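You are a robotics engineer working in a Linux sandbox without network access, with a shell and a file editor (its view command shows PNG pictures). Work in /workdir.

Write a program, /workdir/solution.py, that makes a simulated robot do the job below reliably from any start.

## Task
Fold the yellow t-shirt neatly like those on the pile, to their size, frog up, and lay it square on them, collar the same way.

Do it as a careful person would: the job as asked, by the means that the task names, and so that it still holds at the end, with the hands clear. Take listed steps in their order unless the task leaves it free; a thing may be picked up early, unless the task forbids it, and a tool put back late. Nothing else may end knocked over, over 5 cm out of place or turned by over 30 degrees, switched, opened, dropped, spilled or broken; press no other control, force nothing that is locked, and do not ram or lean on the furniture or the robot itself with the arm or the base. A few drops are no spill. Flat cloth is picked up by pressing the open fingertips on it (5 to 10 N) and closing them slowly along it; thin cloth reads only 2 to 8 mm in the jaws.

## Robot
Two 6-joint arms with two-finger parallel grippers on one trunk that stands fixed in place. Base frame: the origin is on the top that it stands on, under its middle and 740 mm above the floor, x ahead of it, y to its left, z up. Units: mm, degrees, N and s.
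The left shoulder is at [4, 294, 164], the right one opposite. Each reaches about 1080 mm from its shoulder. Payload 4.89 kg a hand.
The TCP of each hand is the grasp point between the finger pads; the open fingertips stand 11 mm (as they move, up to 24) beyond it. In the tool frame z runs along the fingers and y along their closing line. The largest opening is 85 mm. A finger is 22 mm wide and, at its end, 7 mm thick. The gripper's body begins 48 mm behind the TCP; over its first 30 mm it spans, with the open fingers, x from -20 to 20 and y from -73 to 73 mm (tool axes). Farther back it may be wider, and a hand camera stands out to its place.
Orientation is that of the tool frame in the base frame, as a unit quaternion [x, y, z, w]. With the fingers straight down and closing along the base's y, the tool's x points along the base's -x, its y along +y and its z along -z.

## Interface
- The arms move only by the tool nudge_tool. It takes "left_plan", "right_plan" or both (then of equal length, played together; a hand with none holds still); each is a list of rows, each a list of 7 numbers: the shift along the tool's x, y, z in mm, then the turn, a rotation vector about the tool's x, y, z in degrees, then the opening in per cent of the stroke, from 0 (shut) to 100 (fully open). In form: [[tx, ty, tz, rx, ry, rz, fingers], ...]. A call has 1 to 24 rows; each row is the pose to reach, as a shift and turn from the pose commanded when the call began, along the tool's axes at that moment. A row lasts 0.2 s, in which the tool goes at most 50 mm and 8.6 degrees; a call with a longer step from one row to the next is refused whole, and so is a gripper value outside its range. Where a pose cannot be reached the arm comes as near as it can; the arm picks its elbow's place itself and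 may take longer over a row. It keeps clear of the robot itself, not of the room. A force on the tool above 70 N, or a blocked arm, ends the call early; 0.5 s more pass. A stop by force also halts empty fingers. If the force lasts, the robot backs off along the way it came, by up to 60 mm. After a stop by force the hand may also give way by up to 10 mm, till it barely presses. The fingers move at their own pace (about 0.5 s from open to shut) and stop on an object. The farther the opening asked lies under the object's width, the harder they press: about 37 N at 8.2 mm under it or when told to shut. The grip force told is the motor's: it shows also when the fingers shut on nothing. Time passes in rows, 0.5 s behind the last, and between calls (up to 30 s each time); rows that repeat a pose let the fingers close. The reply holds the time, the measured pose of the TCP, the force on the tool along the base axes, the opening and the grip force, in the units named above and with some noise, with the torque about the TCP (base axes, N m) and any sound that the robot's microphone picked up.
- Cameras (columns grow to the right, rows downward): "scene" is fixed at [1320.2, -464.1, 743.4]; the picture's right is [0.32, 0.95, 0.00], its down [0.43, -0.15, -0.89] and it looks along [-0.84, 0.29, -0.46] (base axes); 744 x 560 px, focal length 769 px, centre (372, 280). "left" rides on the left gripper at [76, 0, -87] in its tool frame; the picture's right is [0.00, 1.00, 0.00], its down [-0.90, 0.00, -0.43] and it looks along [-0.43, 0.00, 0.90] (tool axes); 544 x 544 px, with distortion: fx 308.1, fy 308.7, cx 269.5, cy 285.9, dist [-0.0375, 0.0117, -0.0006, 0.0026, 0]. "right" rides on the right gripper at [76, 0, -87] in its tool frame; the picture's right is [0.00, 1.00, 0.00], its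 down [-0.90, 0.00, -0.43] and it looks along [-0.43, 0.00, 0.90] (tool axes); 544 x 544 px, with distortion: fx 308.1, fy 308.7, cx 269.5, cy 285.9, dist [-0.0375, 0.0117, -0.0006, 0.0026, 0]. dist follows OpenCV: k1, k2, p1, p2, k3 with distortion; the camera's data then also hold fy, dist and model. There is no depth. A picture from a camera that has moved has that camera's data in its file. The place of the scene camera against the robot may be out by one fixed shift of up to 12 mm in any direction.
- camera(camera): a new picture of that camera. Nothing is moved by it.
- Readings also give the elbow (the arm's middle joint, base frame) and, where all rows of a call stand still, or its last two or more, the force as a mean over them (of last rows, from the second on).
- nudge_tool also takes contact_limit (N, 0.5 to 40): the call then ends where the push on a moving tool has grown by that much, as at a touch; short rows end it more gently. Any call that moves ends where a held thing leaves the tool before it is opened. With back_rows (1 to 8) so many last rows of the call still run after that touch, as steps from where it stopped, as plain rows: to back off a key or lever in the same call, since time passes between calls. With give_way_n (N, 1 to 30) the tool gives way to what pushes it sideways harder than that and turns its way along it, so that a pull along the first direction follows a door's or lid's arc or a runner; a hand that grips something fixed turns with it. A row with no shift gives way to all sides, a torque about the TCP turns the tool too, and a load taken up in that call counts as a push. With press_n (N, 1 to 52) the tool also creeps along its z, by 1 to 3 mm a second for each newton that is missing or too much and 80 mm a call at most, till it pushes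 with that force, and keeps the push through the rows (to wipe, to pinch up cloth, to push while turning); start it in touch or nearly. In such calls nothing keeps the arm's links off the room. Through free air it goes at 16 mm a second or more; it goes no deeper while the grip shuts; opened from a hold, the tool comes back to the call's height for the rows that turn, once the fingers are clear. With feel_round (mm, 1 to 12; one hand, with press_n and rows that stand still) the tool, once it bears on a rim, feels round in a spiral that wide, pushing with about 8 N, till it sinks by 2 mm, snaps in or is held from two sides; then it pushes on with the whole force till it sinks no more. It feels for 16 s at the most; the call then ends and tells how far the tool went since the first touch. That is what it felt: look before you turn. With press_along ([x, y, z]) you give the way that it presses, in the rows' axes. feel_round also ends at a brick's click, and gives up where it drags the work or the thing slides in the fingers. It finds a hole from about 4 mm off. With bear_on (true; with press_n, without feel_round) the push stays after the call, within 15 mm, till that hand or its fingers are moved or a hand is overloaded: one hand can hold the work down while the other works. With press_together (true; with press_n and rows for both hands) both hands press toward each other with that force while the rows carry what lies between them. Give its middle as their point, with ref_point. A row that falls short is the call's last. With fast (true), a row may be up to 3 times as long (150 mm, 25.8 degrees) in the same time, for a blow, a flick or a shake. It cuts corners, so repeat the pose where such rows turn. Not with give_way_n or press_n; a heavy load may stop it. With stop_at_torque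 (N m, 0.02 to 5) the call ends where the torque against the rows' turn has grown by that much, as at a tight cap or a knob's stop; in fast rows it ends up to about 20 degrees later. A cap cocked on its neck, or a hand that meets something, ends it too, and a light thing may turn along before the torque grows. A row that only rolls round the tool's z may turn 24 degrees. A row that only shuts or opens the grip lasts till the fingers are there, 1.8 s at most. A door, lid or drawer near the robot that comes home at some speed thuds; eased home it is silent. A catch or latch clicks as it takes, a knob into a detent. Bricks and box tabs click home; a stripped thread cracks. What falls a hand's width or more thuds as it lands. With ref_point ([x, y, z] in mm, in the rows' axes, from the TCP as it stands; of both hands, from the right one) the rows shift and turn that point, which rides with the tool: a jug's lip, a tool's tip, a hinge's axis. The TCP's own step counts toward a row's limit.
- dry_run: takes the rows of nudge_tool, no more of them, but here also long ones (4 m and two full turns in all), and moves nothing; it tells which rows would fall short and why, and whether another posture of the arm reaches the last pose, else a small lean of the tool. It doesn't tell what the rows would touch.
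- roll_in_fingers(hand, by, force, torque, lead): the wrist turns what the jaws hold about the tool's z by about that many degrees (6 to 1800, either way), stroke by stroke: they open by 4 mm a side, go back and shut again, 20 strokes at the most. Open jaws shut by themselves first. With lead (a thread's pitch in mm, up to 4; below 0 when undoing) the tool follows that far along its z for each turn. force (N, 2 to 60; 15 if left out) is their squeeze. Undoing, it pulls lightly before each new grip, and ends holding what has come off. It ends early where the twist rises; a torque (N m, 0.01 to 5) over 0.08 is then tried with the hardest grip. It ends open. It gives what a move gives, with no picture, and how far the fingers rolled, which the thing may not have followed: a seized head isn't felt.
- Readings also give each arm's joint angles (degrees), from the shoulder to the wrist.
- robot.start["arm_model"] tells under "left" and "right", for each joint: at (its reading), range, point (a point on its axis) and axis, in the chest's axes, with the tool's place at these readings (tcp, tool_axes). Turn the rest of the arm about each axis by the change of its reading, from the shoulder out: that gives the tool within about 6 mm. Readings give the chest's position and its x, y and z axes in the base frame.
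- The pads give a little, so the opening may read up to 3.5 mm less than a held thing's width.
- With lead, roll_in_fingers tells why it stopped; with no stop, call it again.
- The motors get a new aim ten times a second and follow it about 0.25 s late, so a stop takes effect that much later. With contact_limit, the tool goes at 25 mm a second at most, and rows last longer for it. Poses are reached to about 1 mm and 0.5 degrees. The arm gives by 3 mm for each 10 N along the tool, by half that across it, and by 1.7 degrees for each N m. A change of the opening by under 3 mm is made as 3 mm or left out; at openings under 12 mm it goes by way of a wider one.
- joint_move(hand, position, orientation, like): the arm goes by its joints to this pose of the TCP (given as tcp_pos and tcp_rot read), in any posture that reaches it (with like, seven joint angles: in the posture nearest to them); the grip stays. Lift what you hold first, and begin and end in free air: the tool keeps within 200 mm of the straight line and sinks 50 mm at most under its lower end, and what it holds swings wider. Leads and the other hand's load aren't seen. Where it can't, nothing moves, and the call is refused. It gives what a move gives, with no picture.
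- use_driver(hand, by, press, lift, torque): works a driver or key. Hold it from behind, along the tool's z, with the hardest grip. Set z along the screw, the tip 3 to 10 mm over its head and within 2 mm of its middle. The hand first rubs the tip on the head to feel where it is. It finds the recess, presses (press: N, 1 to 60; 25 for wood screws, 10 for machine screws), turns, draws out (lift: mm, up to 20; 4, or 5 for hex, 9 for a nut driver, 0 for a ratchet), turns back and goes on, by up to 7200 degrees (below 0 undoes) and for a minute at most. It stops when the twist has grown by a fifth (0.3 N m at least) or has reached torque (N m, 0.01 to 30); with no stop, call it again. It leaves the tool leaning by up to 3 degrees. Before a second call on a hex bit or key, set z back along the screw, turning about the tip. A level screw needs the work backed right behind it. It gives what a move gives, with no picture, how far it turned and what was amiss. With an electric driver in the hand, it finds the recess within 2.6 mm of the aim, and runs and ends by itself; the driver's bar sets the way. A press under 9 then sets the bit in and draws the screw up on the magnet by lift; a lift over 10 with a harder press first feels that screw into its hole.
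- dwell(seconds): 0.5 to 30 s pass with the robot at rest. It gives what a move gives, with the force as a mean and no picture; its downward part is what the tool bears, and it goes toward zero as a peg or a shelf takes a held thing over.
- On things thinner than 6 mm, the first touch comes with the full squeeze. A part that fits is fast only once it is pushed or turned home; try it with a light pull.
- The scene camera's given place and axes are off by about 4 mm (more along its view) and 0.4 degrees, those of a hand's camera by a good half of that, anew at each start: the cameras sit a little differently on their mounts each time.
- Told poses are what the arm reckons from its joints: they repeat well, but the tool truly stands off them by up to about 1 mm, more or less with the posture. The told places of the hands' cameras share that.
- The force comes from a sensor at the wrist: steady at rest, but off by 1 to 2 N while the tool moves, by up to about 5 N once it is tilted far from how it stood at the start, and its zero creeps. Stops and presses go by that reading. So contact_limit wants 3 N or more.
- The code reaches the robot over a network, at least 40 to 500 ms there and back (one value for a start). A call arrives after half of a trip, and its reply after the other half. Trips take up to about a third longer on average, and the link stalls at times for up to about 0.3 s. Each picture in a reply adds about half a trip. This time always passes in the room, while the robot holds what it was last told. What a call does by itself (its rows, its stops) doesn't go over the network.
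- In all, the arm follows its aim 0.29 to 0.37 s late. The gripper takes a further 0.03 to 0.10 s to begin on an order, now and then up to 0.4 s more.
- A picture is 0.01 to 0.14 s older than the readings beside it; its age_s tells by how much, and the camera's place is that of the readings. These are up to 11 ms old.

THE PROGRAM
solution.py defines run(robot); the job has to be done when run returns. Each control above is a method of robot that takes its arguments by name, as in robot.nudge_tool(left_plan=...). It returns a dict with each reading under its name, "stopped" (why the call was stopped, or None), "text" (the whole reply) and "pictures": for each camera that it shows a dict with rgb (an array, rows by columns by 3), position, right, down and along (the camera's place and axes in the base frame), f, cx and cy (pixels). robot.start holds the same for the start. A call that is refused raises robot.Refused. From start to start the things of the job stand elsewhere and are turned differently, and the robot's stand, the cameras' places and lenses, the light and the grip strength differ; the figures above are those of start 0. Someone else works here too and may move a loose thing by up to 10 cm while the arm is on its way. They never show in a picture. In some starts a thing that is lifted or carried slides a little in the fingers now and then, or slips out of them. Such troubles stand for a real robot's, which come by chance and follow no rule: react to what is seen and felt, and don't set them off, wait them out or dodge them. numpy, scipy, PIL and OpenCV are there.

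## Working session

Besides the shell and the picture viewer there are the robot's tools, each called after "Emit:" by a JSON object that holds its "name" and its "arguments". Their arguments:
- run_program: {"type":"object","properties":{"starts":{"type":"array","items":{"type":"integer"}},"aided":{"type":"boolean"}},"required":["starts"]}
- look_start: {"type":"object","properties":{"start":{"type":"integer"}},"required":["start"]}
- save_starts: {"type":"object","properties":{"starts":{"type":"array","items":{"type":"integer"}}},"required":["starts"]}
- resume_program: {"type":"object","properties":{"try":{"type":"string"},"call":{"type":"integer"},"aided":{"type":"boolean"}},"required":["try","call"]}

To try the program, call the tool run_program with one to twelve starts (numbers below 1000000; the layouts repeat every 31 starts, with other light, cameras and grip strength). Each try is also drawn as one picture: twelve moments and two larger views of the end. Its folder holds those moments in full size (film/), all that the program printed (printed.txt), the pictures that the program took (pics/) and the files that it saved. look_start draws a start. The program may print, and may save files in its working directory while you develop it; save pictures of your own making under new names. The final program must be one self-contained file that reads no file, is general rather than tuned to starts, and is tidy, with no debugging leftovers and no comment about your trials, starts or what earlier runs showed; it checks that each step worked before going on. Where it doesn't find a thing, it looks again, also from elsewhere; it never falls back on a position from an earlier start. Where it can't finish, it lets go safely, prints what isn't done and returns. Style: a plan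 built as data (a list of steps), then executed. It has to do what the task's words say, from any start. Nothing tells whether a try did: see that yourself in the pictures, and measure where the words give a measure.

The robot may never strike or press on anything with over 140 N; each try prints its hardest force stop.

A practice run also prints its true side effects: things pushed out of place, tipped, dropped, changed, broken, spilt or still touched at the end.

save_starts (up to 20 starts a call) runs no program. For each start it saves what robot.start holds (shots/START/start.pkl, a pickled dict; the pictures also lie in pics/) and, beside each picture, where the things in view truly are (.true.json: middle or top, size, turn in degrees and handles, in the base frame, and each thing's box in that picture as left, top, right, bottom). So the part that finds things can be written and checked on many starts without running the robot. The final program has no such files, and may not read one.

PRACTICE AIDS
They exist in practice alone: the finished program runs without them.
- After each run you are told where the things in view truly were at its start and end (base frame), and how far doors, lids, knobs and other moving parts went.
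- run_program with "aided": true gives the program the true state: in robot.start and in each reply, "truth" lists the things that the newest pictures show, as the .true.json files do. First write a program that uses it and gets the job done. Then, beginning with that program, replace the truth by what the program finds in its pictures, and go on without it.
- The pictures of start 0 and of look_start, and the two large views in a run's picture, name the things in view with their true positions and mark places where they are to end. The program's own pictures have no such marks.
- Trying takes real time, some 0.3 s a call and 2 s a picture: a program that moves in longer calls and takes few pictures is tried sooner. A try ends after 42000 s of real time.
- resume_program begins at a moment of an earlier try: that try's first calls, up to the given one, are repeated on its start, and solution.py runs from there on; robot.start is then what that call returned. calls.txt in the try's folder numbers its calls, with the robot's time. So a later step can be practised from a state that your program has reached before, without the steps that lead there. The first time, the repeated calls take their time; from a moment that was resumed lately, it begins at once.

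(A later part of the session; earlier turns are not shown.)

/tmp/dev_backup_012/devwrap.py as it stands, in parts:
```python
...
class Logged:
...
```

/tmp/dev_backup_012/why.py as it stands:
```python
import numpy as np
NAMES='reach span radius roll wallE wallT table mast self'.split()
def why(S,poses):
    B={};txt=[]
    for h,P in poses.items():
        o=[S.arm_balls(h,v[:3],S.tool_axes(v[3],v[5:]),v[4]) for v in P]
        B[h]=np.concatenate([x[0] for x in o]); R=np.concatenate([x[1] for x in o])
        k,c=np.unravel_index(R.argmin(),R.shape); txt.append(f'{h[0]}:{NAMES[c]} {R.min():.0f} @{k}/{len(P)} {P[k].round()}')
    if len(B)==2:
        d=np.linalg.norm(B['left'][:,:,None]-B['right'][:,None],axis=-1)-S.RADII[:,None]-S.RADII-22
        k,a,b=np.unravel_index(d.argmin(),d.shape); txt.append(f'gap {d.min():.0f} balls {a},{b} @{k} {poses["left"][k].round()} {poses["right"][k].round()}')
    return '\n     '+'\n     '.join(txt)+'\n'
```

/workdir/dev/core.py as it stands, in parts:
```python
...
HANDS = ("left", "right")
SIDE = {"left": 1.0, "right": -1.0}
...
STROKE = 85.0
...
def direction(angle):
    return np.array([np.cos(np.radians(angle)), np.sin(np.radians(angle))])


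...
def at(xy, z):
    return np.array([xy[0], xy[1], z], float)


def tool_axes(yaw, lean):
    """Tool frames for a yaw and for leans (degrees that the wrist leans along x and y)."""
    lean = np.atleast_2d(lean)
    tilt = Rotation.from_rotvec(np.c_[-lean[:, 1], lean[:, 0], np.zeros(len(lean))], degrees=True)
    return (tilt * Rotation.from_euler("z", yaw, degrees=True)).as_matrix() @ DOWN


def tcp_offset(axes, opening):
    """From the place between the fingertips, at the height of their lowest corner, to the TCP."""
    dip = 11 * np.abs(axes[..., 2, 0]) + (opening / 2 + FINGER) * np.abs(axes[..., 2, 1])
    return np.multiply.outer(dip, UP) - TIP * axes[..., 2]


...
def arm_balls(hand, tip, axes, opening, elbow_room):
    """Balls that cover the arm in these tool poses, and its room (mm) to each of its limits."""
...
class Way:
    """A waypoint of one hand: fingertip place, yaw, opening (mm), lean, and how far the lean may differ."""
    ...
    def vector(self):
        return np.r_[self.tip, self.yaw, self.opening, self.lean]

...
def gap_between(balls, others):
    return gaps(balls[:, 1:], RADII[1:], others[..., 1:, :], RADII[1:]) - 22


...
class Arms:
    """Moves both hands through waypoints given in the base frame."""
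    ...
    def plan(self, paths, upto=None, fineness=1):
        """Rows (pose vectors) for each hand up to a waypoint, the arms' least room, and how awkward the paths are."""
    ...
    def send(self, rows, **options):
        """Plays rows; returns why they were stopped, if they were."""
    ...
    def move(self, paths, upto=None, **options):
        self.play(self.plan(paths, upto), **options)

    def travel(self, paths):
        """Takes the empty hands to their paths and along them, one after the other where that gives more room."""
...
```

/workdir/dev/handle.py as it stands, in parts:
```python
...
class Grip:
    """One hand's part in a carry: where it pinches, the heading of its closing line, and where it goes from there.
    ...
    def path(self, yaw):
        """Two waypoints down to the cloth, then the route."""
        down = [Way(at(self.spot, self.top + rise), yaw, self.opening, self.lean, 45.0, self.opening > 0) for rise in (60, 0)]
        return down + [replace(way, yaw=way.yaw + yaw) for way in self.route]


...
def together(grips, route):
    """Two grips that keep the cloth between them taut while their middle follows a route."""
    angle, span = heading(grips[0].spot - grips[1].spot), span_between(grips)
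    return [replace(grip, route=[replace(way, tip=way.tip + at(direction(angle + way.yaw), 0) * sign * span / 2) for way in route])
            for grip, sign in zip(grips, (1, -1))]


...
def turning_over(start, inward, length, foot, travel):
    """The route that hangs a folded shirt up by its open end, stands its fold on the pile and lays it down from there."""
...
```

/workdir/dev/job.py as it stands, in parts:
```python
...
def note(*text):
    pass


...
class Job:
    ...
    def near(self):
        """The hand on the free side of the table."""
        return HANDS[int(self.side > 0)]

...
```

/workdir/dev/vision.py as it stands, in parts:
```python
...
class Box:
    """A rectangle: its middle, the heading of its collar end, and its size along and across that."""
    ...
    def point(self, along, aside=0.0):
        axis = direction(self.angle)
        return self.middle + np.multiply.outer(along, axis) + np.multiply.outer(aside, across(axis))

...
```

View /workdir/view/a.png

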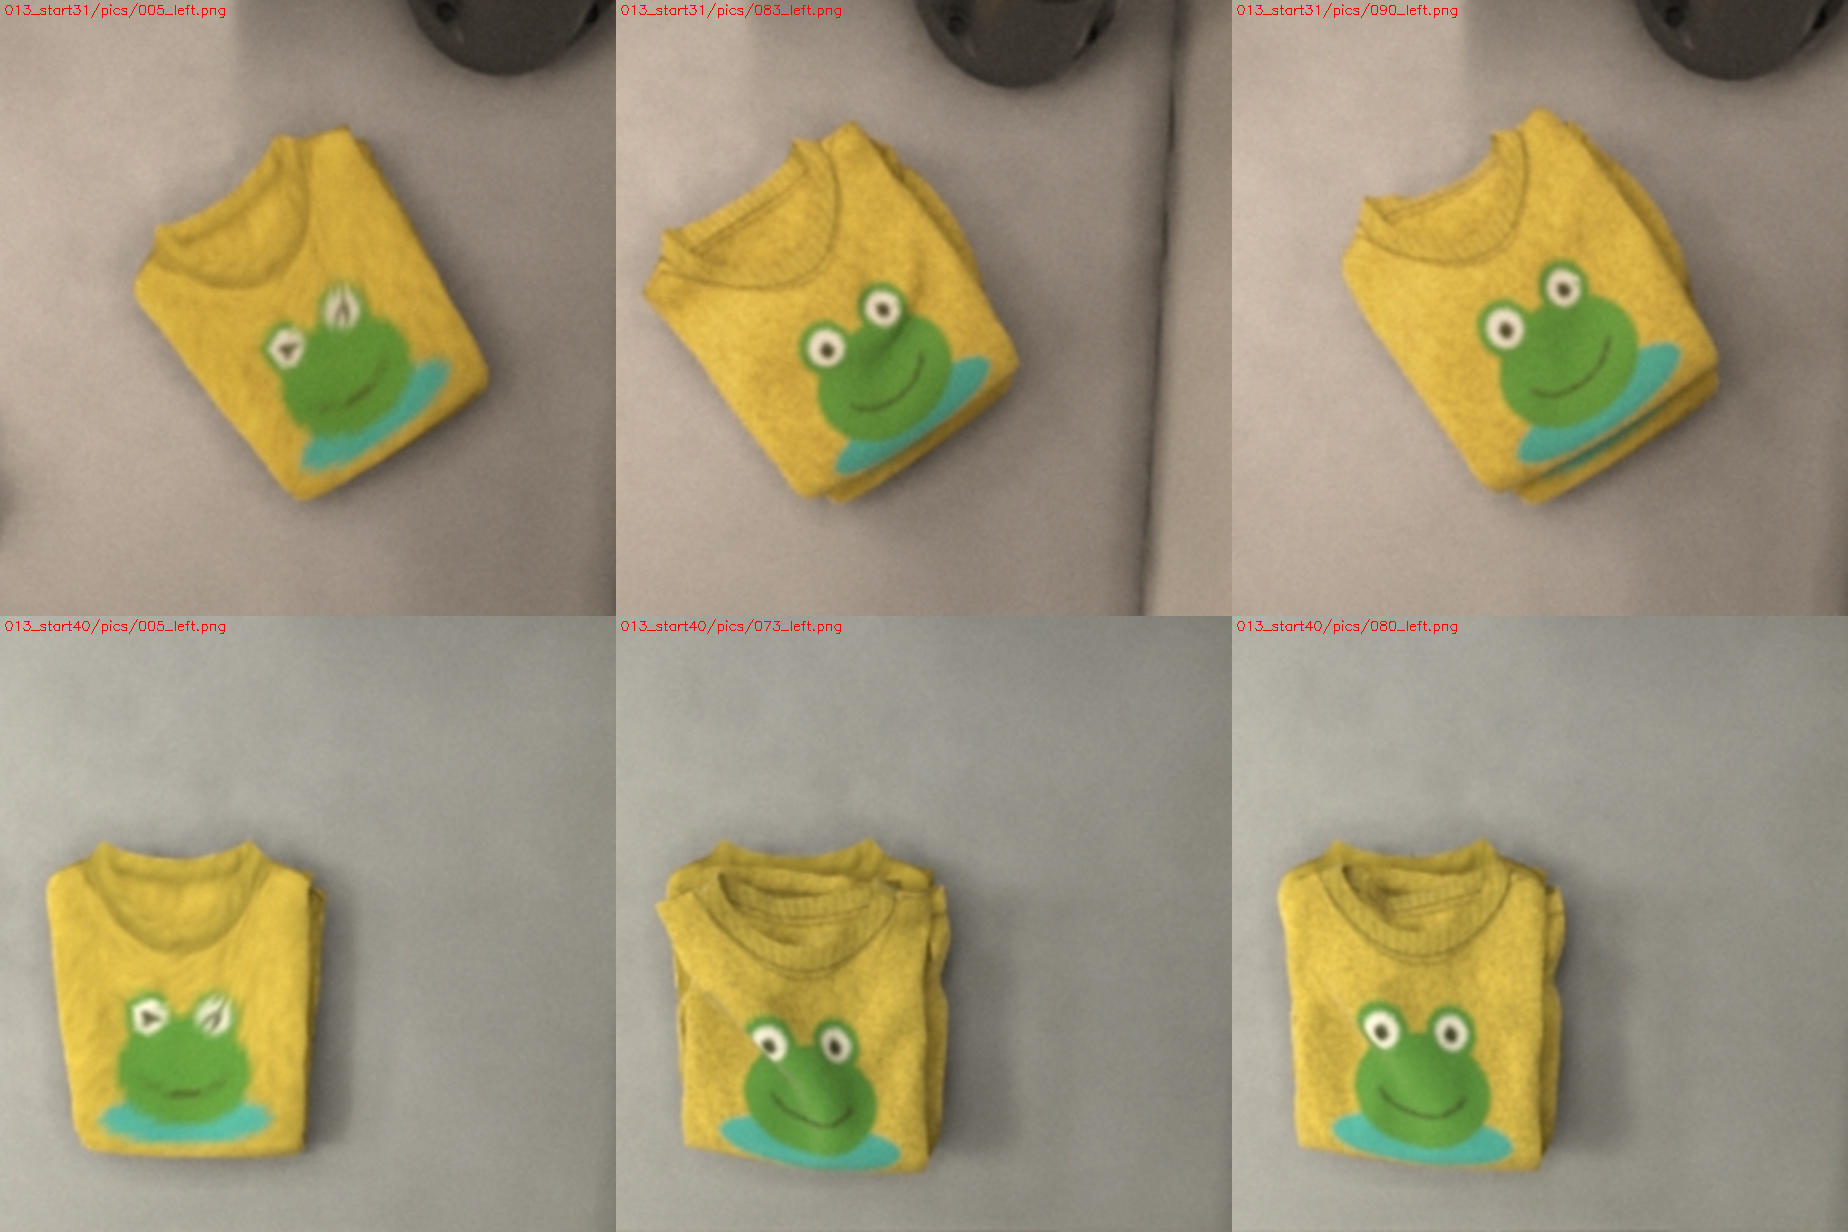

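```bash
cd /workdir && grep -h "^pile" runs/013_start53/log.txt runs/013_start38/log.txt runs/013_start31/log.txt; grep -h "^flat?" runs/013_start38/log.txt | tail -1;  grep -A40 "STEP turn the shirt" runs/013_start38/log.txt | grep -v " pic " | cut -c1-200; grep -B12 -A8 "farther" runs/013_start44/log.txt | cut -c1-220; cat dev/why.py
```

```text
pile Box(middle=array([ 324.3, -307.1]), angle=-31.06331756109852, length=214.0, width=182.0) edge 701.0
pile Box(middle=array([219.1, 208.1]), angle=153.91603050196954, length=214.0, width=182.0) edge 547.0
pile Box(middle=array([303.5, 284.4]), angle=-144.68603871946158, length=214.0, width=182.0) edge 643.0
flat? Box(middle=array([346.8, -94. ]), angle=np.float64(-0.7161140816757587), length=np.float64(428.0939756205636), width=np.float64(298.5180922407511)) off 3.2 sleeves -197.3910698198397 184.72907242654563
STEP turn the shirt over onto the pile
packet -20.17002701306683 216.66154726785217 6.199238516719532 164.26240133964458 48.56917294127442
take 1 room 4 {'left': (array([511.6, -23.9]), -91), 'right': (array([ 525.9, -156. ]), 89)}
#85 t=247.5 (+5.5) real=22 rows=15  
      left tip [512.1 -23.9  12.5] yaw -91 lean [10.2  4.9] F [0.5, 0.3, 0.4] w 49.3 gf 0.1
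      right tip [ 526.  -155.8   14.2] yaw 89 lean [  9.8 -15. ] F [-0.2, -0.6, 1.3] w 48.8 gf 0.0
#86 t=249.7 (+2.2) real=54 rows=4 {'press_n': 7.0} 
      left tip [511.2 -25.6   5.3] yaw -91 lean [10.2  5.2] F [-1.3, 0.3, 13.3] w 6.4 gf 17.2
      right tip [ 524.5 -155.3    7.7] yaw 89 lean [ 10. -15.] F [-0.4, -0.7, 3.6] w 0.0 gf 23.5
setback a pinch came up empty
#87 t=251.9 (+2.2) real=43 rows=7  
      left tip [510.1 -24.4 154.8] yaw -91 lean [10.1  4.8] F [0.2, 0.1, 0.0] w 49.9 gf 0.0
      right tip [ 524.9 -155.2  158.4] yaw 89 lean [  9.8 -14.9] F [-0.1, -0.7, 0.4] w 50.4 gf 0.1
#88 t=255.3 (+3.4) real=9 rows=13  
      left tip [341.2 269.1 397.3] yaw -0 lean [11.8  0.2] F [0.2, -0.4, 0.0] w 84.8 gf 0.1
      right tip [ 491.3 -150.1  543.7] yaw 0 lean [11.9  0. ] F [0.0, -1.1, 0.4] w 82.9 gf 0.0
halved -24.882113308695438 216.66154726785217 [19. 21. 24. 24. 26. 26. 29. 29. 27. 25. -3. -3.  1.  4.  6.  8.  9. 13. 13.  9.]
STEP turn the shirt over onto the pile
packet -24.882113308695438 216.66154726785217 9.611445562823768 157.05031504401592 57.993345532531634
take 1 room 5 {'left': (array([512.9, -20.5]), -91), 'right': (array([ 510.2, -152.4]), 89)}
#91 t=260.8 (+5.5) real=20 rows=15  
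      left tip [513.6 -20.4  13. ] yaw -91 lean [10.3  0. ] F [0.3, 0.1, 0.2] w 57.6 gf 0.0
      right tip [ 510.7 -152.1   15.4] yaw 89 lean [  9.9 -20.2] F [-0.5, -0.7, 0.8] w 57.9 gf 0.1
#92 t=263.3 (+2.5) real=66 rows=4 {'press_n': 7.0} 
      left tip [512.6 -21.4   4.6] yaw -91 lean [10.2  0.2] F [-2.6, -1.2, 16.6] w 7.2 gf 30.1
      right tip [ 509.9 -150.8   10.4] yaw 89 lean [  9.9 -19.9] F [-1.7, -0.7, 8.7] w 3.5 gf 32.7
#93 t=268.6 (+5.3) real=134 rows=22  
      left tip [353.2 203.3 233.1] yaw -114 lean [-0. -0.] F [0.0, -0.3, -0.2] w 6.7 gf 28.4
      right tip [299.4  81.8 238.4] yaw 66 lean [ -6.2 -18. ] F [-0.4, -0.5, 0.6] w 3.5 gf 33.1
#94 t=273.4 (+4.8) real=144 rows=22  
      left tip [179.8 301.4  55.6] yaw -116 lean [10.6 -6.2] F [1.2, -0.1, 1.8] w 30.1 gf 0.3
      right tip [113.3 186.3  58.7] yaw 64 lean [ -1.1 -22.6] F [-0.3, -0.7, 0.4] w 30.4 gf 0.1
setback the left hand fell short
#95 t=275.2 (+1.8) real=44 rows=5  
      left tip [179.  300.4 156.6] yaw -116 lean [10.5 -6.3] F [-0.1, 0.1, 0.0] w 49.9 gf 0.0
      right tip [112.9 185.8 168.7] yaw 64 lean [  7.9 -40.5] F [-0.5, -0.9, 0.4] w 50.4 gf 0.1
#96 t=279.2 (+4.0) real=11 rows=16  
      left tip [342.4 269.7 397. ] yaw 0 lean [12.2 -0.3] F [0.2, 0.5, -0.1] w 84.8 gf 0.0
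      right tip [ 490.6 -150.6  542.7] yaw 0 lean [11.9 -0.2] F [-0.6, -0.7, 0.3] w 85.1 gf 0.0
wall 1798458217.4702883
place [390. -50.] -95.0
take 1 room 10 {'right': (array([ 255.7, -288.2]), 1), 'left': (array([ 509.7, -286.8]), 1)}
#31 t=81.7 (+6.1) real=38 rows=16  
      left tip [ 510.4 -286.6    6. ] yaw 1 lean [ 0.3 -5. ] F [0.5, 0.1, 0.2] w 31.7 gf 0.0
      right tip [ 252.4 -288.3   10.1] yaw 1 lean [10.4 -4.7] F [-0.8, -0.5, 0.3] w 32.3 gf 0.1
#32 t=83.9 (+2.2) real=127 rows=4 {'press_n': 7.0} 
      left tip [ 511.  -287.4    2.5] yaw 1 lean [ 0. -5.] F [-0.2, 1.0, 9.3] w 4.0 gf 8.7
      right tip [ 251.7 -287.9    3.9] yaw 1 lean [10.3 -5. ] F [-9.8, -0.4, 47.3] w 3.5 gf 44.1
#33 t=89.2 (+5.3) real=284 rows=21  
      left tip [659.5  -3.5 406. ] yaw 85 lean [-17.9  -0. ] F [-0.4, -0.1, -0.1] w 4.0 gf 8.1
      right tip [ 640.1 -258.1  412.2] yaw 85 lean [0.3 0.1] F [0.7, 0.0, -0.7] w 3.5 gf 43.7
#35 dwell
setback row 1 steps farther than a row can; nothing moved
#36 t=93.4 (+4.2) real=135 rows=11  
      left tip [659.9  -3.6 160.1] yaw 85 lean [-17.8  -0.2] F [-0.6, 0.8, -0.2] w 49.9 gf 0.1
      right tip [ 640.3 -256.4  150.6] yaw 85 lean [ 0.3 -0.2] F [0.0, -0.2, -0.4] w 49.9 gf 0.1
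#37 t=96.6 (+3.2) real=22 rows=12  
      left tip [489.1 269.3 398. ] yaw 0 lean [11.8  0.4] F [0.5, 0.1, 0.0] w 85.1 gf 0.1
      right tip [ 490.7 -152.2  543. ] yaw -0 lean [11.8 -0. ] F [-0.8, -0.1, -0.5] w 85.1 gf 0.1
#38 pic left {"centre": [636.0, -92.0, -724.0], "corners": [[547.0, -285.0, -726.0], [592.0, -283.0, -732.0], [671.0, 107.0, -733.0], [627.0, 118.0, -734.0]], "top_z": -673.0, "own_corners": [[625.0, -118.0, -712.0], [67
#39 pic right {"centre": [636.0, -92.0, -724.0], "corners": [[547.0, -285.0, -726.0], [592.0, -283.0, -732.0], [671.0, 107.0, -733.0], [627.0, 118.0, -734.0]], "top_z": -673.0, "own_corners": [[625.0, -118.0, -712.0], [6
import numpy as np
NAMES='reach span radius roll wallE wallT table mast self'.split()
def why(S,poses,er):
    B={};txt=[]
    for h,P in poses.items():
        o=[S.arm_balls(h,v[:3],S.tool_axes(v[3],v[5:]),v[4],er[h]) for v in P]
        B[h]=np.concatenate([x[0] for x in o]); R=np.concatenate([x[1] for x in o])
        k,c=np.unravel_index(R.argmin(),R.shape); txt.append(f'{h[0]}:{NAMES[c]} {R.min():.0f} @{k}/{len(P)} {P[k].round()}')
    if len(B)==2:
        d=np.linalg.norm(B['left'][:,:,None]-B['right'][:,None],axis=-1)-S.RADII[:,None]-S.RADII-22
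        k,a,b=np.unravel_index(d.argmin(),d.shape); txt.append(f'gap {d.min():.0f} balls {a},{b} @{k} {poses["left"][k].round()} {poses["right"][k].round()}')
    return '\n     '+'\n     '.join(txt)+'\n'
```

```bash
cd /workdir && cp -r dev /tmp/dev_backup_013 && cat > dev/e4.py <<'E'
def rel(arms,rows):
    plans={}
    for hand,poses in rows.items():
        way=arms.pose[hand]; start=tool_axes(way.yaw,way.lean)[0]
        axes=np.concatenate([tool_axes(v[3],v[5:]) for v in poses])
        shifts=(poses[:,:3]+tcp_offset(axes,poses[:,4])-way.tip-tcp_offset(start,way.opening))@start
        turns=Rotation.from_matrix(start.T@axes).as_rotvec(degrees=True)
        plans[hand+'_plan']=np.c_[shifts,turns,np.clip(poses[:,4]/STROKE*100,0,100)].tolist()
    return plans
def run(robot):
    R=Logged(robot); job=Job(R); arms=job.arms
    job.pile=Box(np.array([324.3,-307.1]),-31.06,214,182); job.side=-1.; arms.elbow_room['left']+=70
    grips=[Grip(np.array([246.7,152.1]),0.),Grip(np.array([239.5,20.1]),0.)]
    inward=np.array([1.,0.])
    route=turning_over((grips[0].spot+grips[1].spot)/2,inward,158.4,job.pile.point(13-114.),direction(job.pile.angle))
    G=together(grips,route)
    paths={'left':G[0].path(-90.)[4:],'right':G[1].path(90.)[4:]}
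    arms.travel({h:[replace(p[0],tip=p[0].tip+[0,0,60])] for h,p in paths.items()})
    rows,room,_=arms.plan({h:p[:7] for h,p in paths.items()})
    note('room',room)
    for i in range(len(rows['left'])): note(i,rows['left'][i],rows['right'][i])
    n=len(rows['left'])
    for a in range(0,n,12):
        part={h:r[a:a+12] for h,r in rows.items()}
        o=robot.dry_run(**rel(arms,part)); note('DRY',{k:v for k,v in o.items() if k!='pictures'})
        s=arms.send(part); note('SENT',s,arms.reading['text'])
        if s: break
    note(arms.reading.keys())
E
./mk.sh core.py vision.py handle.py job.py plan.py devwrap.py e4.py
```

```text
(no output)
```

Emit:
{"name": "run_program", "arguments": {"starts": [53], "aided": true}}

```text
start 53: the program ran to its end; ended at 9 s after 5 calls; force stops 0; side effects: none; picture: runs/014_start53/film.png
truly, at the start (base frame, mm): yellow t-shirt middle [245.0, 144.0, 26.0], its own corners (two of the hem, then the upper outer ends) [[264.0, 139.0, 1.0], [223.0, 192.0, 1.0], [197.0, 226.0, 5.0], [320.0, 79.0, 1.0]], the middle of its top edge [231.0, 258.0, 1.0], 24% lying open; lid middle [590.0, 645.0, 66.0], turned -90.0 degrees; take-home box middle [590.0, 645.0, 34.0], turned -90.0 degrees; sprinkle dish middle [280.0, 620.0, 23.0], turned -90.0 degrees; side plate middle [370.0, 760.0, 10.0], turned -90.0 degrees; empty portion cup middle [150.0, 616.0, 15.0], turned -90.0 degrees; folded yellow t-shirt middle [327.0, -313.0, 31.0], turned -122.0 degrees; empty baking case middle [204.0, 732.0, 15.0], turned -90.0 degrees; teaspoon middle [566.0, 793.0, 7.0], turned -4.0 degrees
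truly, at the end (base frame, mm): yellow t-shirt middle [245.0, 144.0, 26.0], its own corners (two of the hem, then the upper outer ends) [[264.0, 139.0, 1.0], [223.0, 192.0, 1.0], [197.0, 226.0, 5.0], [320.0, 79.0, 1.0]], the middle of its top edge [231.0, 258.0, 1.0], 24% lying open; folded yellow t-shirt middle [327.0, -313.0, 31.0], turned -122.0 degrees; folded yellow t-shirt middle [319.0, -315.0, 10.0], turned -125.0 degrees
```

```bash
cd /workdir && cut -c1-1200 runs/014_start53/log.txt
```

```text
#1 t=3.3 (+3.3) real=9 rows=13  
      left tip [373.  151.4 295.6] yaw -90 lean [-0.  -0.3] F [0.2, 0.3, -0.3] w 0.0 gf 28.0
      right tip [366.   20.2 298.7] yaw 90 lean [  0.1 -18.2] F [0.6, 0.0, 0.1] w 0.0 gf 28.0
room 8.847554186031033
0 [373.1 151.4 275.5 -90.    0.    0.    0. ] [366.1  20.3 275.3  90.    0.    0.  -18. ]
1 [373.3 151.5 255.5 -90.    0.    0.    0. ] [366.2  20.4 255.4  90.    0.    0.  -18. ]
2 [373.4 151.7 235.4 -90.    0.    0.    0. ] [366.2  20.5 235.4  90.    0.    0.  -18. ]
3 [365.9 124.9 236.9 -92.4   0.    0.    0. ] [353.4  -5.2 236.9  87.6   0.    0.  -18. ]
4 [358.4  98.2 238.5 -94.8   0.    0.    0. ] [340.6 -30.9 238.5  85.2   0.    0.  -18. ]
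5 [351.6  73.7 239.9 -97.    0.    0.    0. ] [328.8 -54.4 239.9  83.    0.    3.1 -18. ]
6 [344.9  49.7 241.3 -99.1   0.    0.    0. ] [317.3 -77.5 241.3  80.9   0.    6.8 -18. ]
7 [ 338.2   25.7  242.6 -101.2    0.     0.     0. ] [ 305.8 -100.5  242.6   78.8    0.     7.4  -18. ]
8 [ 331.5    1.8  244.  -103.4    0.     0.     0. ] [ 294.3 -123.6  244.    76.6    0.     3.7  -18. ]
9 [ 324.8  -22.2  245.4 -105.5    0.     0.     0. ] [ 282.8 -146.7  245.4   74.5    0.     0.   -18. ]
10 [ 318.4  -41.1  244.3 -107.2    0.     0.     0. ] [ 272.9 -163.8  244.3   72.8    0.     0.   -18. ]
11 [ 312.   -60.   243.2 -108.9    0.     0.     0. ] [ 263.1 -181.   243.2   71.1    0.     0.   -18. ]
12 [ 305.6  -78.9  242.1 -110.6    0.     0.     0. ] [ 253.2 -198.2  242.1   69.4    0.     0.   -18. ]
13 [ 300.   -95.3  241.2 -112.1    0.     0.     0. ] [ 244.6 -213.1  241.2   67.9    0.     2.4  -20.4]
14 [ 294.5 -111.6  240.2 -113.5    0.     0.     0. ] [ 236.1 -227.9  240.2   66.5    0.     4.9  -22.9]
15 [ 289.  -127.9  239.3 -115.     0.     0.     0. ] [ 227.6 -242.7  239.3   65.     0.     7.5  -25.5]
16 [ 283.4 -144.5  238.3 -116.5    0.     0.     0. ] [ 219.  -257.8  238.3   63.5    0.    10.1  -27. ]
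17 [ 277.6 -161.5  237.4 -118.     0.     0.     0. ] [ 210.1 -273.2  237.4   62.     0.    12.7  -27. ]
18 [ 271.9 -178.5  236.4 -119.5    0.     0.     0. ] [ 201.2 -288.7  236.4   60.5    0.    15.4  -27. ]
19 [ 266.1 -195.5  235.4 -121.1    0.     0.     0. ] [ 192.3 -304.2  235.4   58.9    0.    18.   -27. ]
20 [ 269.  -197.2  224.4 -121.1    0.     3.     3. ] [ 195.2 -305.9  224.4   58.9    0.    18.   -24. ]
21 [ 271.8 -199.   213.4 -121.1    0.     6.     6. ] [ 198.  -307.6  213.4   58.9    0.    18.   -21. ]
22 [ 274.7 -200.7  202.4 -121.1    0.     9.     9. ] [ 200.9 -309.3  202.4   58.9    0.    18.   -18. ]
23 [ 286.5 -207.8  195.  -121.1    0.    11.7    6. ] [ 212.8 -316.5  195.    58.9    0.    14.   -16.5]
24 [ 298.4 -215.   187.7 -121.1    0.    14.4    3. ] [ 224.6 -323.6  187.7   58.9    0.     9.9  -15. ]
25 [ 310.3 -222.1  180.3 -121.1    0.    17.2    0. ] [ 236.5 -330.8  180.3   58.9    0.     5.9  -13.5]
26 [ 322.2 -229.3  172.9 -121.1    0.    19.9   -3. ] [ 248.4 -337.9  172.9   58.9    0.     1.9  -12. ]
27 [ 335.7 -237.4  159.1 -121.1    0.    22.6   -3.7] [ 262.  -346.1  159.1   58.9    0.     2.3  -10.5]
28 [ 349.3 -245.6  145.2 -121.1    0.    25.3   -4.5] [ 275.5 -354.3  145.2   58.9    0.     2.8   -9. ]
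29 [ 362.9 -253.8  131.4 -121.1    0.    28.    -5.2] [ 289.1 -362.4  131.4   58.9    0.     3.3   -7.4]
30 [ 376.4 -262.   117.5 -121.1    0.    30.7   -5.9] [ 302.7 -370.6  117.5   58.9    0.     3.7   -5.9]
31 [ 383.2 -266.1  103.6 -121.1    0.    30.9   -5.3] [ 309.4 -374.7  103.6   58.9    0.     3.9   -3.5]
32 [ 390.  -270.1   89.7 -121.1    0.    31.1   -4.7] [ 316.2 -378.8   89.7   58.9    0.     4.1   -1.1]
33 [ 396.8 -274.2   75.8 -121.1    0.    31.3   -4.1] [ 323.  -382.9   75.8   58.9    0.     4.3    1.3]
34 [ 403.6 -278.3   61.9 -121.1    0.    31.5   -3.5] [ 329.8 -386.9   61.9   58.9    0.     4.5    3.7]
35 [ 410.4 -282.4   48.  -121.1    0.    31.7   -2.9] [ 336.6 -391.    48.    58.9    0.     4.7    6.1]
DRY {'stopped': None, 'text': 'every row is in reach', 'every row is in reach': '', 'truth': [{'name': 'yellow t-shirt', 'centre': [245.0, 144.0, 26.0], 'corners': [[355.0, 65.0, 8.0], [266.0, 257.0, 8.0], [130.0, 166.0, 5.0], [192.0, 58.0, 31.0]], 'top_z': 73.0, 'own_corners': [[264.0, 139.0, 1.0], [223.0, 192.0, 1.0], [197.0, 226.0, 5.0], [320.0, 79.0, 1.0]], 'lies_open': 0.24, 'neck': [231.0, 258.0, 1.0]}, {'name': 'folded yellow t-shirt', 'centre': [327.0, -313.0, 31.0], 'size': [189.0, 229.0, 21.0], 'yaw': -122.0, 'tilt': 0, 'foot_top_z': [21.0, 42.0]}]}
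#2 t=6.7 (+3.4) real=8 rows=12  
      left tip [312.9 -60.3 242.9] yaw -109 lean [-0. -0.] F [0.1, 0.1, -0.3] w 0.0 gf 28.4
      right tip [ 262.7 -180.4  246.9] yaw 71 lean [ -0.2 -18.4] F [1.4, 0.1, 0.8] w 0.0 gf 28.3
SENT None t: 6.7
left_tcp_pos: [312.9, -60.3, 266.9]
left_tcp_rot: [0.813, 0.582, 0.0, 0.0]
left_force: [0.1, 0.1, -0.3]
left_ft_torque: [-0.01, 0.02, 0.0]
left_gripper_width: 0.0
left_finger_force: 28.4
left_joint angles: [47.9, 5.6, 0.0, 95.9, 101.5, 90.0, -60.9]
left_elbow: [82.9, 383.9, 587.1]
right_tcp_pos: [262.6, -188.0, 269.7]
right_tcp_rot: [-0.575, 0.803, 0.129, 0.094]
right_force: [1.4, 0.1, 0.8]
right_ft_torque: [-0.06, 0.18, 0.05]
right_gripper_width: 0.0
right_finger_force: 28.3
right_joint angles: [6.0, -40.3, 0.0, 129.2, 91.1, 71.8, -64.8]
right_elbow: [-214.0, -441.8, 488.1]
left joints allow a turn about the tool's z of: [110.0, -230.0]
right joints allow a turn about the tool's z of: [240.0, -110.0]
chest position: [0.1, 0.0, 164.1]
chest axes: [[1.0, -0.0001, 0.0], [0.0001, 1.0, 0.0], [0.0, 0.0, 1.0]]
DRY {'stopped': None, 'text': "right hand would fall short: row 8, 9, 10, 11, 12 (row 8: the arm would meet the robot's body; short by 8.0 mm and 1.0 degrees; no clear posture reaches the last pose from here; it does with the tool turned by [-8.0, -13.0, -2.0] degrees about the base axes)", 'right hand would fall short': "row 8, 9, 10, 11, 12 (row 8: the arm would meet the robot's body; short by 8.0 mm and 1.0 degrees; no clear posture reaches the last pose from here; it does with the tool turned by [-8.0, -13.0, -2.0] degrees about the base axes)", 'truth': [{'name': 'yellow t-shirt', 'centre': [245.0, 144.0, 26.0], 'corners': [[355.0, 65.0, 8.0], [266.0, 257.0, 8.0], [130.0, 166.0, 5.0], [192.0, 58.0, 31.0]], 'top_z': 73.0, 'own_corners':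 [[264.0, 139.0, 1.0], [223.0, 192.0, 1.0], [197.0, 226.0, 5.0], [320.0, 79.0, 1.0]], 'lies_open': 0.24, 'neck': [231.0, 258.0, 1.0]}, {'name': 'folded yellow t-shirt', 'centre': [327.0, -313.0, 31.0], 'size': [189.0, 229.0, 21.0], 'yaw': -122.0, 'tilt': 0, 'foot_top_z': [21.0, 42.0]}, {'name': 'folded yellow t-shirt', 'centre': [319.0, -315.0, 10.0], 'size': [189.0, 229.0, 21.0], 'yaw': -125.0, 'tilt': 0, 'foot_top_z': [-2.0, 22.0]}]}
#3 t=9.1 (+2.4) real=7 rows=12  
      left tip [ 265.4 -195.   235.3] yaw -121 lean [ 0.2 -0.1] F [-0.3, 0.3, -0.6] w 0.0 gf 28.9
      right tip [ 197.2 -297.3  241.7] yaw 60 lean [ 16.8 -27.2] F [-0.1, 0.5, 0.9] w 0.0 gf 28.3
SENT the left hand fell short t: 9.1
left_tcp_pos: [265.5, -195.1, 259.3]
left_tcp_rot: [0.87, 0.492, -0.001, -0.002]
left_force: [-0.3, 0.3, -0.6]
left_ft_torque: [-0.06, -0.02, 0.0]
left_gripper_width: 0.0
left_finger_force: 28.9
left_joint angles: [59.5, 20.4, 0.0, 78.5, 98.7, 89.8, -61.5]
left_elbow: [129.0, 289.1, 561.9]
right_tcp_pos: [203.9, -308.1, 262.1]
right_tcp_rot: [-0.479, 0.834, 0.275, -0.009]
right_force: [-0.1, 0.5, 0.9]
right_ft_torque: [-0.09, -0.04, 0.0]
right_gripper_width: 0.0
right_finger_force: 28.3
right_joint angles: [-38.6, -46.9, 0.0, 127.5, 50.3, 79.7, -101.1]
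right_elbow: [-177.9, -220.9, 455.0]
right hand out of reach, approached as far as the arm can: row 8 (row 8: the arm would meet the robot's body; short by 8.0 mm and 1.0 degrees)
left joints allow a turn about the tool's z of: [110.0, -230.0]
right joints allow a turn about the tool's z of: [0.0, -70.0]
chest position: [0.1, 0.0, 164.1]
chest axes: [[1.0, 0.0, 0.0], [0.0, 1.0, 0.0], [0.0, 0.0, 1.0]]
dict_keys(['stopped', 'text', 't', 'left_tcp_pos', 'left_tcp_rot', 'left_force', 'left_ft_torque', 'left_gripper_width', 'left_finger_force', 'left_joint angles', 'left_elbow', 'right_tcp_pos', 'right_tcp_rot', 'right_force', 'right_ft_torque', 'right_gripper_width', 'right_finger_force', 'right_joint angles', 'right_elbow', 'right hand out of reach, approached as far as the arm can', "left joints allow a turn about the tool's z of", "right joints allow a turn about the tool's z of", 'chest position', 'chest axes', 'truth', 'pictures'])
```

```bash
cd /workdir && cat > dev/e5.py <<'E'
def rel(arms,rows):
    plans={}
    for hand,poses in rows.items():
        way=arms.pose[hand]; start=tool_axes(way.yaw,way.lean)[0]
        axes=np.concatenate([tool_axes(v[3],v[5:]) for v in poses])
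        shifts=(poses[:,:3]+tcp_offset(axes,poses[:,4])-way.tip-tcp_offset(start,way.opening))@start
        turns=Rotation.from_matrix(start.T@axes).as_rotvec(degrees=True)
        plans[hand+'_plan']=np.c_[shifts,turns,np.clip(poses[:,4]/STROKE*100,0,100)].tolist()
    return plans
def run(robot):
    import pickle
    rng=np.random.default_rng(int(np.abs(robot.start['left_tcp_pos']).sum()*10+np.abs(robot.start['scene_seed'] if 'scene_seed' in robot.start else robot.start['pictures']['scene']['rgb'].sum()%100000)))
    R=Logged(robot); arms=Arms(R); data=[]; t0=time.time()
    arms.elbow_room={h:2000. for h in HANDS}
    keep=[0,1,2,3,7,8]
    def target(h,near=None):
        a=rng.uniform(0,2*np.pi); r=58*np.sqrt(rng.uniform())*rng.choice([.5,1])
        tip=np.array([rng.uniform(100,650),rng.uniform(-420,420),rng.choice([rng.uniform(3,80),rng.uniform(3,450)])])
        if near is not None:
            tip=near[:3]+at(direction(rng.uniform(-200,20))*rng.uniform(100,300),0)
        return np.r_[tip,rng.uniform(-150,150),rng.choice([0,32.]),r*np.cos(a),r*np.sin(a)]
    def line(h,v): 
        a=arms.pose[h].vector(); t=np.r_[np.linspace(0,.6,7)[1:],np.linspace(.6,1,19)[1:]]
        return a+t[:,None]*(v-a)
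    def room(h,P): return arm_balls(h,P[:,:3],np.concatenate([tool_axes(v[3],v[5:]) for v in P]),P[-1,4],2000.)
    for mode in ('left','right','both'):
        home={h:Way(np.array([430.,250*SIDE[h],280.]),0.,32.) if mode in(h,'both') else Way(np.array([520.,450*SIDE[h],400.]),0.,32.) for h in HANDS}
        arms.move({h:[w] for h,w in home.items()})
        t1=time.time(); n=0
        while n<(130 if mode!='both' else 200) and time.time()-t1<500:
            if mode!='both':
                P=line(mode,target(mode)); B,rm=room(mode,P)
                m=rm[:,keep].min(1)
                if not(-90<m.min()<25) or m[:6].min()<25 or rm[:,6].min()<0: continue
                which_=rm[:,keep].min(0).argmin()
                if which_ in(0,3) and rng.uniform()<.85: continue
                o=HANDS[mode=='left']; Bo,_=room(o,arms.pose[o].vector()[None])
                if gap_between(B,Bo[0]).min()<60: continue
                rows={mode:P}
            else:
                a=target('left'); rows={'left':line('left',a),'right':line('right',target('right',a))}
                (Bl,rl),(Br,rr)=(room(h,rows[h]) for h in HANDS)
                g=gap_between(Bl,Br[:,None])
                if min(rl[:,keep].min(),rr[:,keep].min())<25 or min(rl[:,6].min(),rr[:,6].min())<0 or not(-70<g.min()<10) or g[:6].min()<20: continue
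            try: o=robot.dry_run(**rel(arms,rows))
            except robot.Refused as e: note('refused',e); continue
            data.append((rows,o['text'])); n+=1
        note(mode,n,time.time()-t1)
        pickle.dump(data,open('dry.pkl','wb'))
E
./mk.sh core.py vision.py handle.py job.py plan.py devwrap.py e5.py
```

```text
(no output)
```

Emit:
{"name": "run_program", "arguments": {"starts": [0,1,2,3,4,5], "aided": true}}

```text
start 0: the program crashed; ended at 21 s after 132 calls; force stops 0; side effects: none; picture: runs/015_start0/film.png
truly, at the start (base frame, mm): yellow t-shirt middle [414.0, -74.0, 26.0], its own corners (two of the hem, then the upper outer ends) [[395.0, -73.0, 1.0], [445.0, -117.0, 1.0], [477.0, -145.0, 5.0], [329.0, -24.0, 1.0]], the middle of its top edge [450.0, -183.0, 1.0], 24% lying open; empty portion cup middle [534.0, -584.0, 15.0], turned 90.0 degrees; empty portion cup middle [590.0, -610.0, 15.0], turned 90.0 degrees; empty portion cup middle [450.0, -616.0, 15.0], turned 90.0 degrees; empty baking case middle [580.0, -720.0, 15.0], turned 90.0 degrees; empty baking case middle [488.0, -706.0, 15.0], turned 90.0 degrees; sprinkle dish middle [320.0, -620.0, 23.0], turned 90.0 degrees
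truly, at the end (base frame, mm): yellow t-shirt middle [414.0, -74.0, 26.0], its own corners (two of the hem, then the upper outer ends) [[395.0, -73.0, 1.0], [445.0, -117.0, 1.0], [477.0, -145.0, 5.0], [329.0, -24.0, 1.0]], the middle of its top edge [450.0, -183.0, 1.0], 24% lying open; folded yellow t-shirt middle [299.0, 287.0, 31.0], turned 125.0 degrees; empty portion cup middle [534.0, -584.0, 15.0], turned 90.0 degrees; folded yellow t-shirt middle [297.0, 298.0, 10.0], turned 122.0 degrees; empty portion cup middle [450.0, -616.0, 15.0], turned 90.0 degrees
Traceback (most recent call last):
  File "solution.py", line 1148, in run
    arms.move({h:[w] for h,w in home.items()})
    ~~~~~~~~~^^^^^^^^^^^^^^^^^^^^^^^^^^^^^^^^^
  File "solution.py", line 312, in move
    self.play(self.plan(paths, upto), **options)
    ~~~~~~~~~^^^^^^^^^^^^^^^^^^^^^^^^^^^^^^^^^^^
  File "solution.py", line 309, in play
    raise Setback(stopped)
<run_path>.Setback: stopped in row 6 (left hand): the arm was blocked; the commanded pose is now the measured one

start 1: the program crashed; ended at 4 s after 1 calls; force stops 0; side effects: none; picture: runs/015_start1/film.png
truly, at the start (base frame, mm): yellow t-shirt middle [229.0, 79.0, 26.0], its own corners (two of the hem, then the upper outer ends) [[245.0, 68.0, 1.0], [228.0, 133.0, 1.0], [217.0, 174.0, 5.0], [272.0, -10.0, 1.0]], the middle of its top edge [261.0, 190.0, 1.0], 24% lying open; lid middle [590.0, 645.0, 66.0], turned -90.0 degrees; sprinkle dish middle [280.0, 620.0, 23.0], turned -90.0 degrees; take-home box middle [590.0, 645.0, 34.0], turned -90.0 degrees; side plate middle [370.0, 760.0, 10.0], turned -90.0 degrees
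truly, at the end (base frame, mm): yellow t-shirt middle [229.0, 79.0, 26.0], its own corners (two of the hem, then the upper outer ends) [[245.0, 68.0, 1.0], [228.0, 133.0, 1.0], [217.0, 174.0, 5.0], [272.0, -10.0, 1.0]], the middle of its top edge [261.0, 190.0, 1.0], 24% lying open
Traceback (most recent call last):
  File "solution.py", line 1148, in run
    arms.move({h:[w] for h,w in home.items()})
    ~~~~~~~~~^^^^^^^^^^^^^^^^^^^^^^^^^^^^^^^^^
  File "solution.py", line 312, in move
    self.play(self.plan(paths, upto), **options)
    ~~~~~~~~~^^^^^^^^^^^^^^^^^^^^^^^^^^^^^^^^^^^
  File "solution.py", line 309, in play
    raise Setback(stopped)
<run_path>.Setback: stopped in row 10 (right hand): the arm was blocked (forearm on something outside); the commanded pose is now the measured one

start 2: the program crashed; ended at 4 s after 1 calls; force stops 0; side effects: none; picture: runs/015_start2/film.png
truly, at the start (base frame, mm): yellow t-shirt middle [210.0, 71.0, 26.0], its own corners (two of the hem, then the upper outer ends) [[228.0, 67.0, 1.0], [186.0, 119.0, 1.0], [159.0, 152.0, 5.0], [285.0, 8.0, 1.0]], the middle of its top edge [193.0, 185.0, 1.0], 24% lying open; lid middle [590.0, 645.0, 66.0], turned -90.0 degrees; take-home box middle [590.0, 645.0, 34.0], turned -90.0 degrees
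truly, at the end (base frame, mm): yellow t-shirt middle [210.0, 71.0, 26.0], its own corners (two of the hem, then the upper outer ends) [[228.0, 67.0, 1.0], [186.0, 119.0, 1.0], [159.0, 152.0, 5.0], [285.0, 8.0, 1.0]], the middle of its top edge [193.0, 185.0, 1.0], 24% lying open; folded yellow t-shirt middle [317.0, -333.0, 31.0], turned -109.0 degrees; folded yellow t-shirt middle [312.0, -338.0, 10.0], turned -111.0 degrees
Traceback (most recent call last):
  File "solution.py", line 1148, in run
    arms.move({h:[w] for h,w in home.items()})
    ~~~~~~~~~^^^^^^^^^^^^^^^^^^^^^^^^^^^^^^^^^
  File "solution.py", line 312, in move
    self.play(self.plan(paths, upto), **options)
    ~~~~~~~~~^^^^^^^^^^^^^^^^^^^^^^^^^^^^^^^^^^^
  File "solution.py", line 309, in play
    raise Setback(stopped)
<run_path>.Setback: stopped in row 10 (right hand): the arm was blocked (forearm on something outside); the commanded pose is now the measured one

start 3: the program crashed; ended at 38 s after 132 calls; force stops 0; side effects: none; picture: runs/015_start3/film.png
truly, at the start (base frame, mm): yellow t-shirt middle [345.0, -120.0, 26.0], its own corners (two of the hem, then the upper outer ends) [[327.0, -114.0, 1.0], [363.0, -171.0, 1.0], [387.0, -206.0, 5.0], [276.0, -49.0, 1.0]], the middle of its top edge [350.0, -235.0, 1.0], 24% lying open; folded yellow t-shirt middle [342.0, 301.0, 31.0], turned 70.0 degrees; empty portion cup middle [534.0, -584.0, 15.0], turned 90.0 degrees; folded yellow t-shirt middle [348.0, 306.0, 10.0], turned 68.0 degrees
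truly, at the end (base frame, mm): yellow t-shirt middle [345.0, -120.0, 26.0], its own corners (two of the hem, then the upper outer ends) [[327.0, -114.0, 1.0], [363.0, -171.0, 1.0], [387.0, -206.0, 5.0], [276.0, -49.0, 1.0]], the middle of its top edge [350.0, -235.0, 1.0], 24% lying open; folded yellow t-shirt middle [342.0, 301.0, 31.0], turned 70.0 degrees; folded yellow t-shirt middle [348.0, 306.0, 10.0], turned 68.0 degrees; empty portion cup middle [534.0, -584.0, 15.0], turned 90.0 degrees; empty portion cup middle [450.0, -616.0, 15.0], turned 90.0 degrees
Traceback (most recent call last):
  File "solution.py", line 1148, in run
    arms.move({h:[w] for h,w in home.items()})
    ~~~~~~~~~^^^^^^^^^^^^^^^^^^^^^^^^^^^^^^^^^
  File "solution.py", line 312, in move
    self.play(self.plan(paths, upto), **options)
    ~~~~~~~~~^^^^^^^^^^^^^^^^^^^^^^^^^^^^^^^^^^^
  File "solution.py", line 309, in play
    raise Setback(stopped)
<run_path>.Setback: stopped in row 6 (left hand): the arm was blocked; the commanded pose is now the measured one

start 4: the program crashed; ended at 16 s after 132 calls; force stops 0; side effects: none; picture: runs/015_start4/film.png
truly, at the start (base frame, mm): yellow t-shirt middle [410.0, -81.0, 26.0], its own corners (two of the hem, then the upper outer ends) [[395.0, -69.0, 1.0], [408.0, -135.0, 1.0], [416.0, -176.0, 5.0], [372.0, 10.0, 1.0]], the middle of its top edge [371.0, -190.0, 1.0], 24% lying open; folded yellow t-shirt middle [309.0, 293.0, 31.0], turned 72.0 degrees; empty portion cup middle [534.0, -584.0, 15.0], turned 90.0 degrees; folded yellow t-shirt middle [313.0, 299.0, 10.0], turned 69.0 degrees; empty portion cup middle [450.0, -616.0, 15.0], turned 90.0 degrees; empty portion cup middle [590.0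, -610.0, 15.0], turned 90.0 degrees
truly, at the end (base frame, mm): yellow t-shirt middle [410.0, -81.0, 26.0], its own corners (two of the hem, then the upper outer ends) [[395.0, -69.0, 1.0], [408.0, -135.0, 1.0], [416.0, -176.0, 5.0], [372.0, 10.0, 1.0]], the middle of its top edge [371.0, -190.0, 1.0], 24% lying open; folded yellow t-shirt middle [309.0, 293.0, 31.0], turned 72.0 degrees; folded yellow t-shirt middle [313.0, 299.0, 10.0], turned 69.0 degrees; empty portion cup middle [534.0, -584.0, 15.0], turned 90.0 degrees; empty portion cup middle [450.0, -616.0, 15.0], turned 90.0 degrees
Traceback (most recent call last):
  File "solution.py", line 1148, in run
    arms.move({h:[w] for h,w in home.items()})
    ~~~~~~~~~^^^^^^^^^^^^^^^^^^^^^^^^^^^^^^^^^
  File "solution.py", line 312, in move
    self.play(self.plan(paths, upto), **options)
    ~~~~~~~~~^^^^^^^^^^^^^^^^^^^^^^^^^^^^^^^^^^^
  File "solution.py", line 309, in play
    raise Setback(stopped)
<run_path>.Setback: stopped in row 6 (left hand): the arm was blocked (forearm on something outside); the commanded pose is now the measured one

start 5: the program crashed; ended at 44 s after 132 calls; force stops 0; side effects: none; picture: runs/015_start5/film.png
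truly, at the start (base frame, mm): yellow t-shirt middle [263.0, -110.0, 26.0], its own corners (two of the hem, then the upper outer ends) [[245.0, -107.0, 1.0], [291.0, -156.0, 1.0], [320.0, -186.0, 5.0], [182.0, -53.0, 1.0]], the middle of its top edge [289.0, -222.0, 1.0], 24% lying open; empty portion cup middle [484.0, -584.0, 15.0], turned 90.0 degrees; empty portion cup middle [540.0, -610.0, 15.0], turned 90.0 degrees; folded yellow t-shirt middle [372.0, 277.0, 31.0], turned 85.0 degrees; folded yellow t-shirt middle [374.0, 290.0, 10.0], turned 82.0 degrees; empty portion cup middle [400.0, -616.0, 15.0], turned 90.0 degrees; empty baking case middle [530.0, -720.0, 15.0], turned 90.0 degrees
truly, at the end (base frame, mm): yellow t-shirt middle [263.0, -110.0, 26.0], its own corners (two of the hem, then the upper outer ends) [[245.0, -107.0, 1.0], [291.0, -156.0, 1.0], [320.0, -186.0, 5.0], [182.0, -53.0, 1.0]], the middle of its top edge [289.0, -222.0, 1.0], 24% lying open; folded yellow t-shirt middle [372.0, 277.0, 31.0], turned 85.0 degrees; folded yellow t-shirt middle [374.0, 290.0, 10.0], turned 82.0 degrees; empty portion cup middle [484.0, -584.0, 15.0], turned 90.0 degrees
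Traceback (most recent call last):
  File "solution.py", line 1148, in run
    arms.move({h:[w] for h,w in home.items()})
    ~~~~~~~~~^^^^^^^^^^^^^^^^^^^^^^^^^^^^^^^^^
  File "solution.py", line 312, in move
    self.play(self.plan(paths, upto), **options)
    ~~~~~~~~~^^^^^^^^^^^^^^^^^^^^^^^^^^^^^^^^^^^
  File "solution.py", line 309, in play
    raise Setback(stopped)
<run_path>.Setback: stopped in row 6 (left hand): the arm was blocked; the commanded pose is now the measured one
```

```bash
cd /workdir && sed -i 's/    arms.elbow_room={h:2000. for h in HANDS}//; s/\[520.,450\*SIDE\[h\],400.\]/[480.,330*SIDE[h],400.]/' dev/e5.py && ./mk.sh core.py vision.py handle.py job.py plan.py devwrap.py e5.py; cat runs/015_start0/log.txt | cut -c1-200
```

```text
#1 t=1.9 (+1.9) real=5 rows=6  
      left tip [429.6 250.1 279.5] yaw -0 lean [-0.2  0.2] F [0.6, -0.2, -0.4] w 31.6 gf 0.2
      right tip [ 519.7 -449.5  400.3] yaw 0 lean [-0.1  0.1] F [0.0, -0.4, 0.0] w 32.0 gf 0.0
left 130 82.34642219543457
#2 t=20.6 (+18.7) real=5 rows=6  stopped in row 6 (left hand): the arm was blocked; the commanded pose is now the measured one
      left tip [493.3 389.7 366.6] yaw -1 lean [-0.1  0.3] F [0.1, -0.2, -0.3] w 31.6 gf 0.0
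      right tip [ 455.3 -305.4  312.3] yaw 0 lean [0.1 0.3] F [-0.4, 0.0, -0.2] w 32.0 gf 0.1
```

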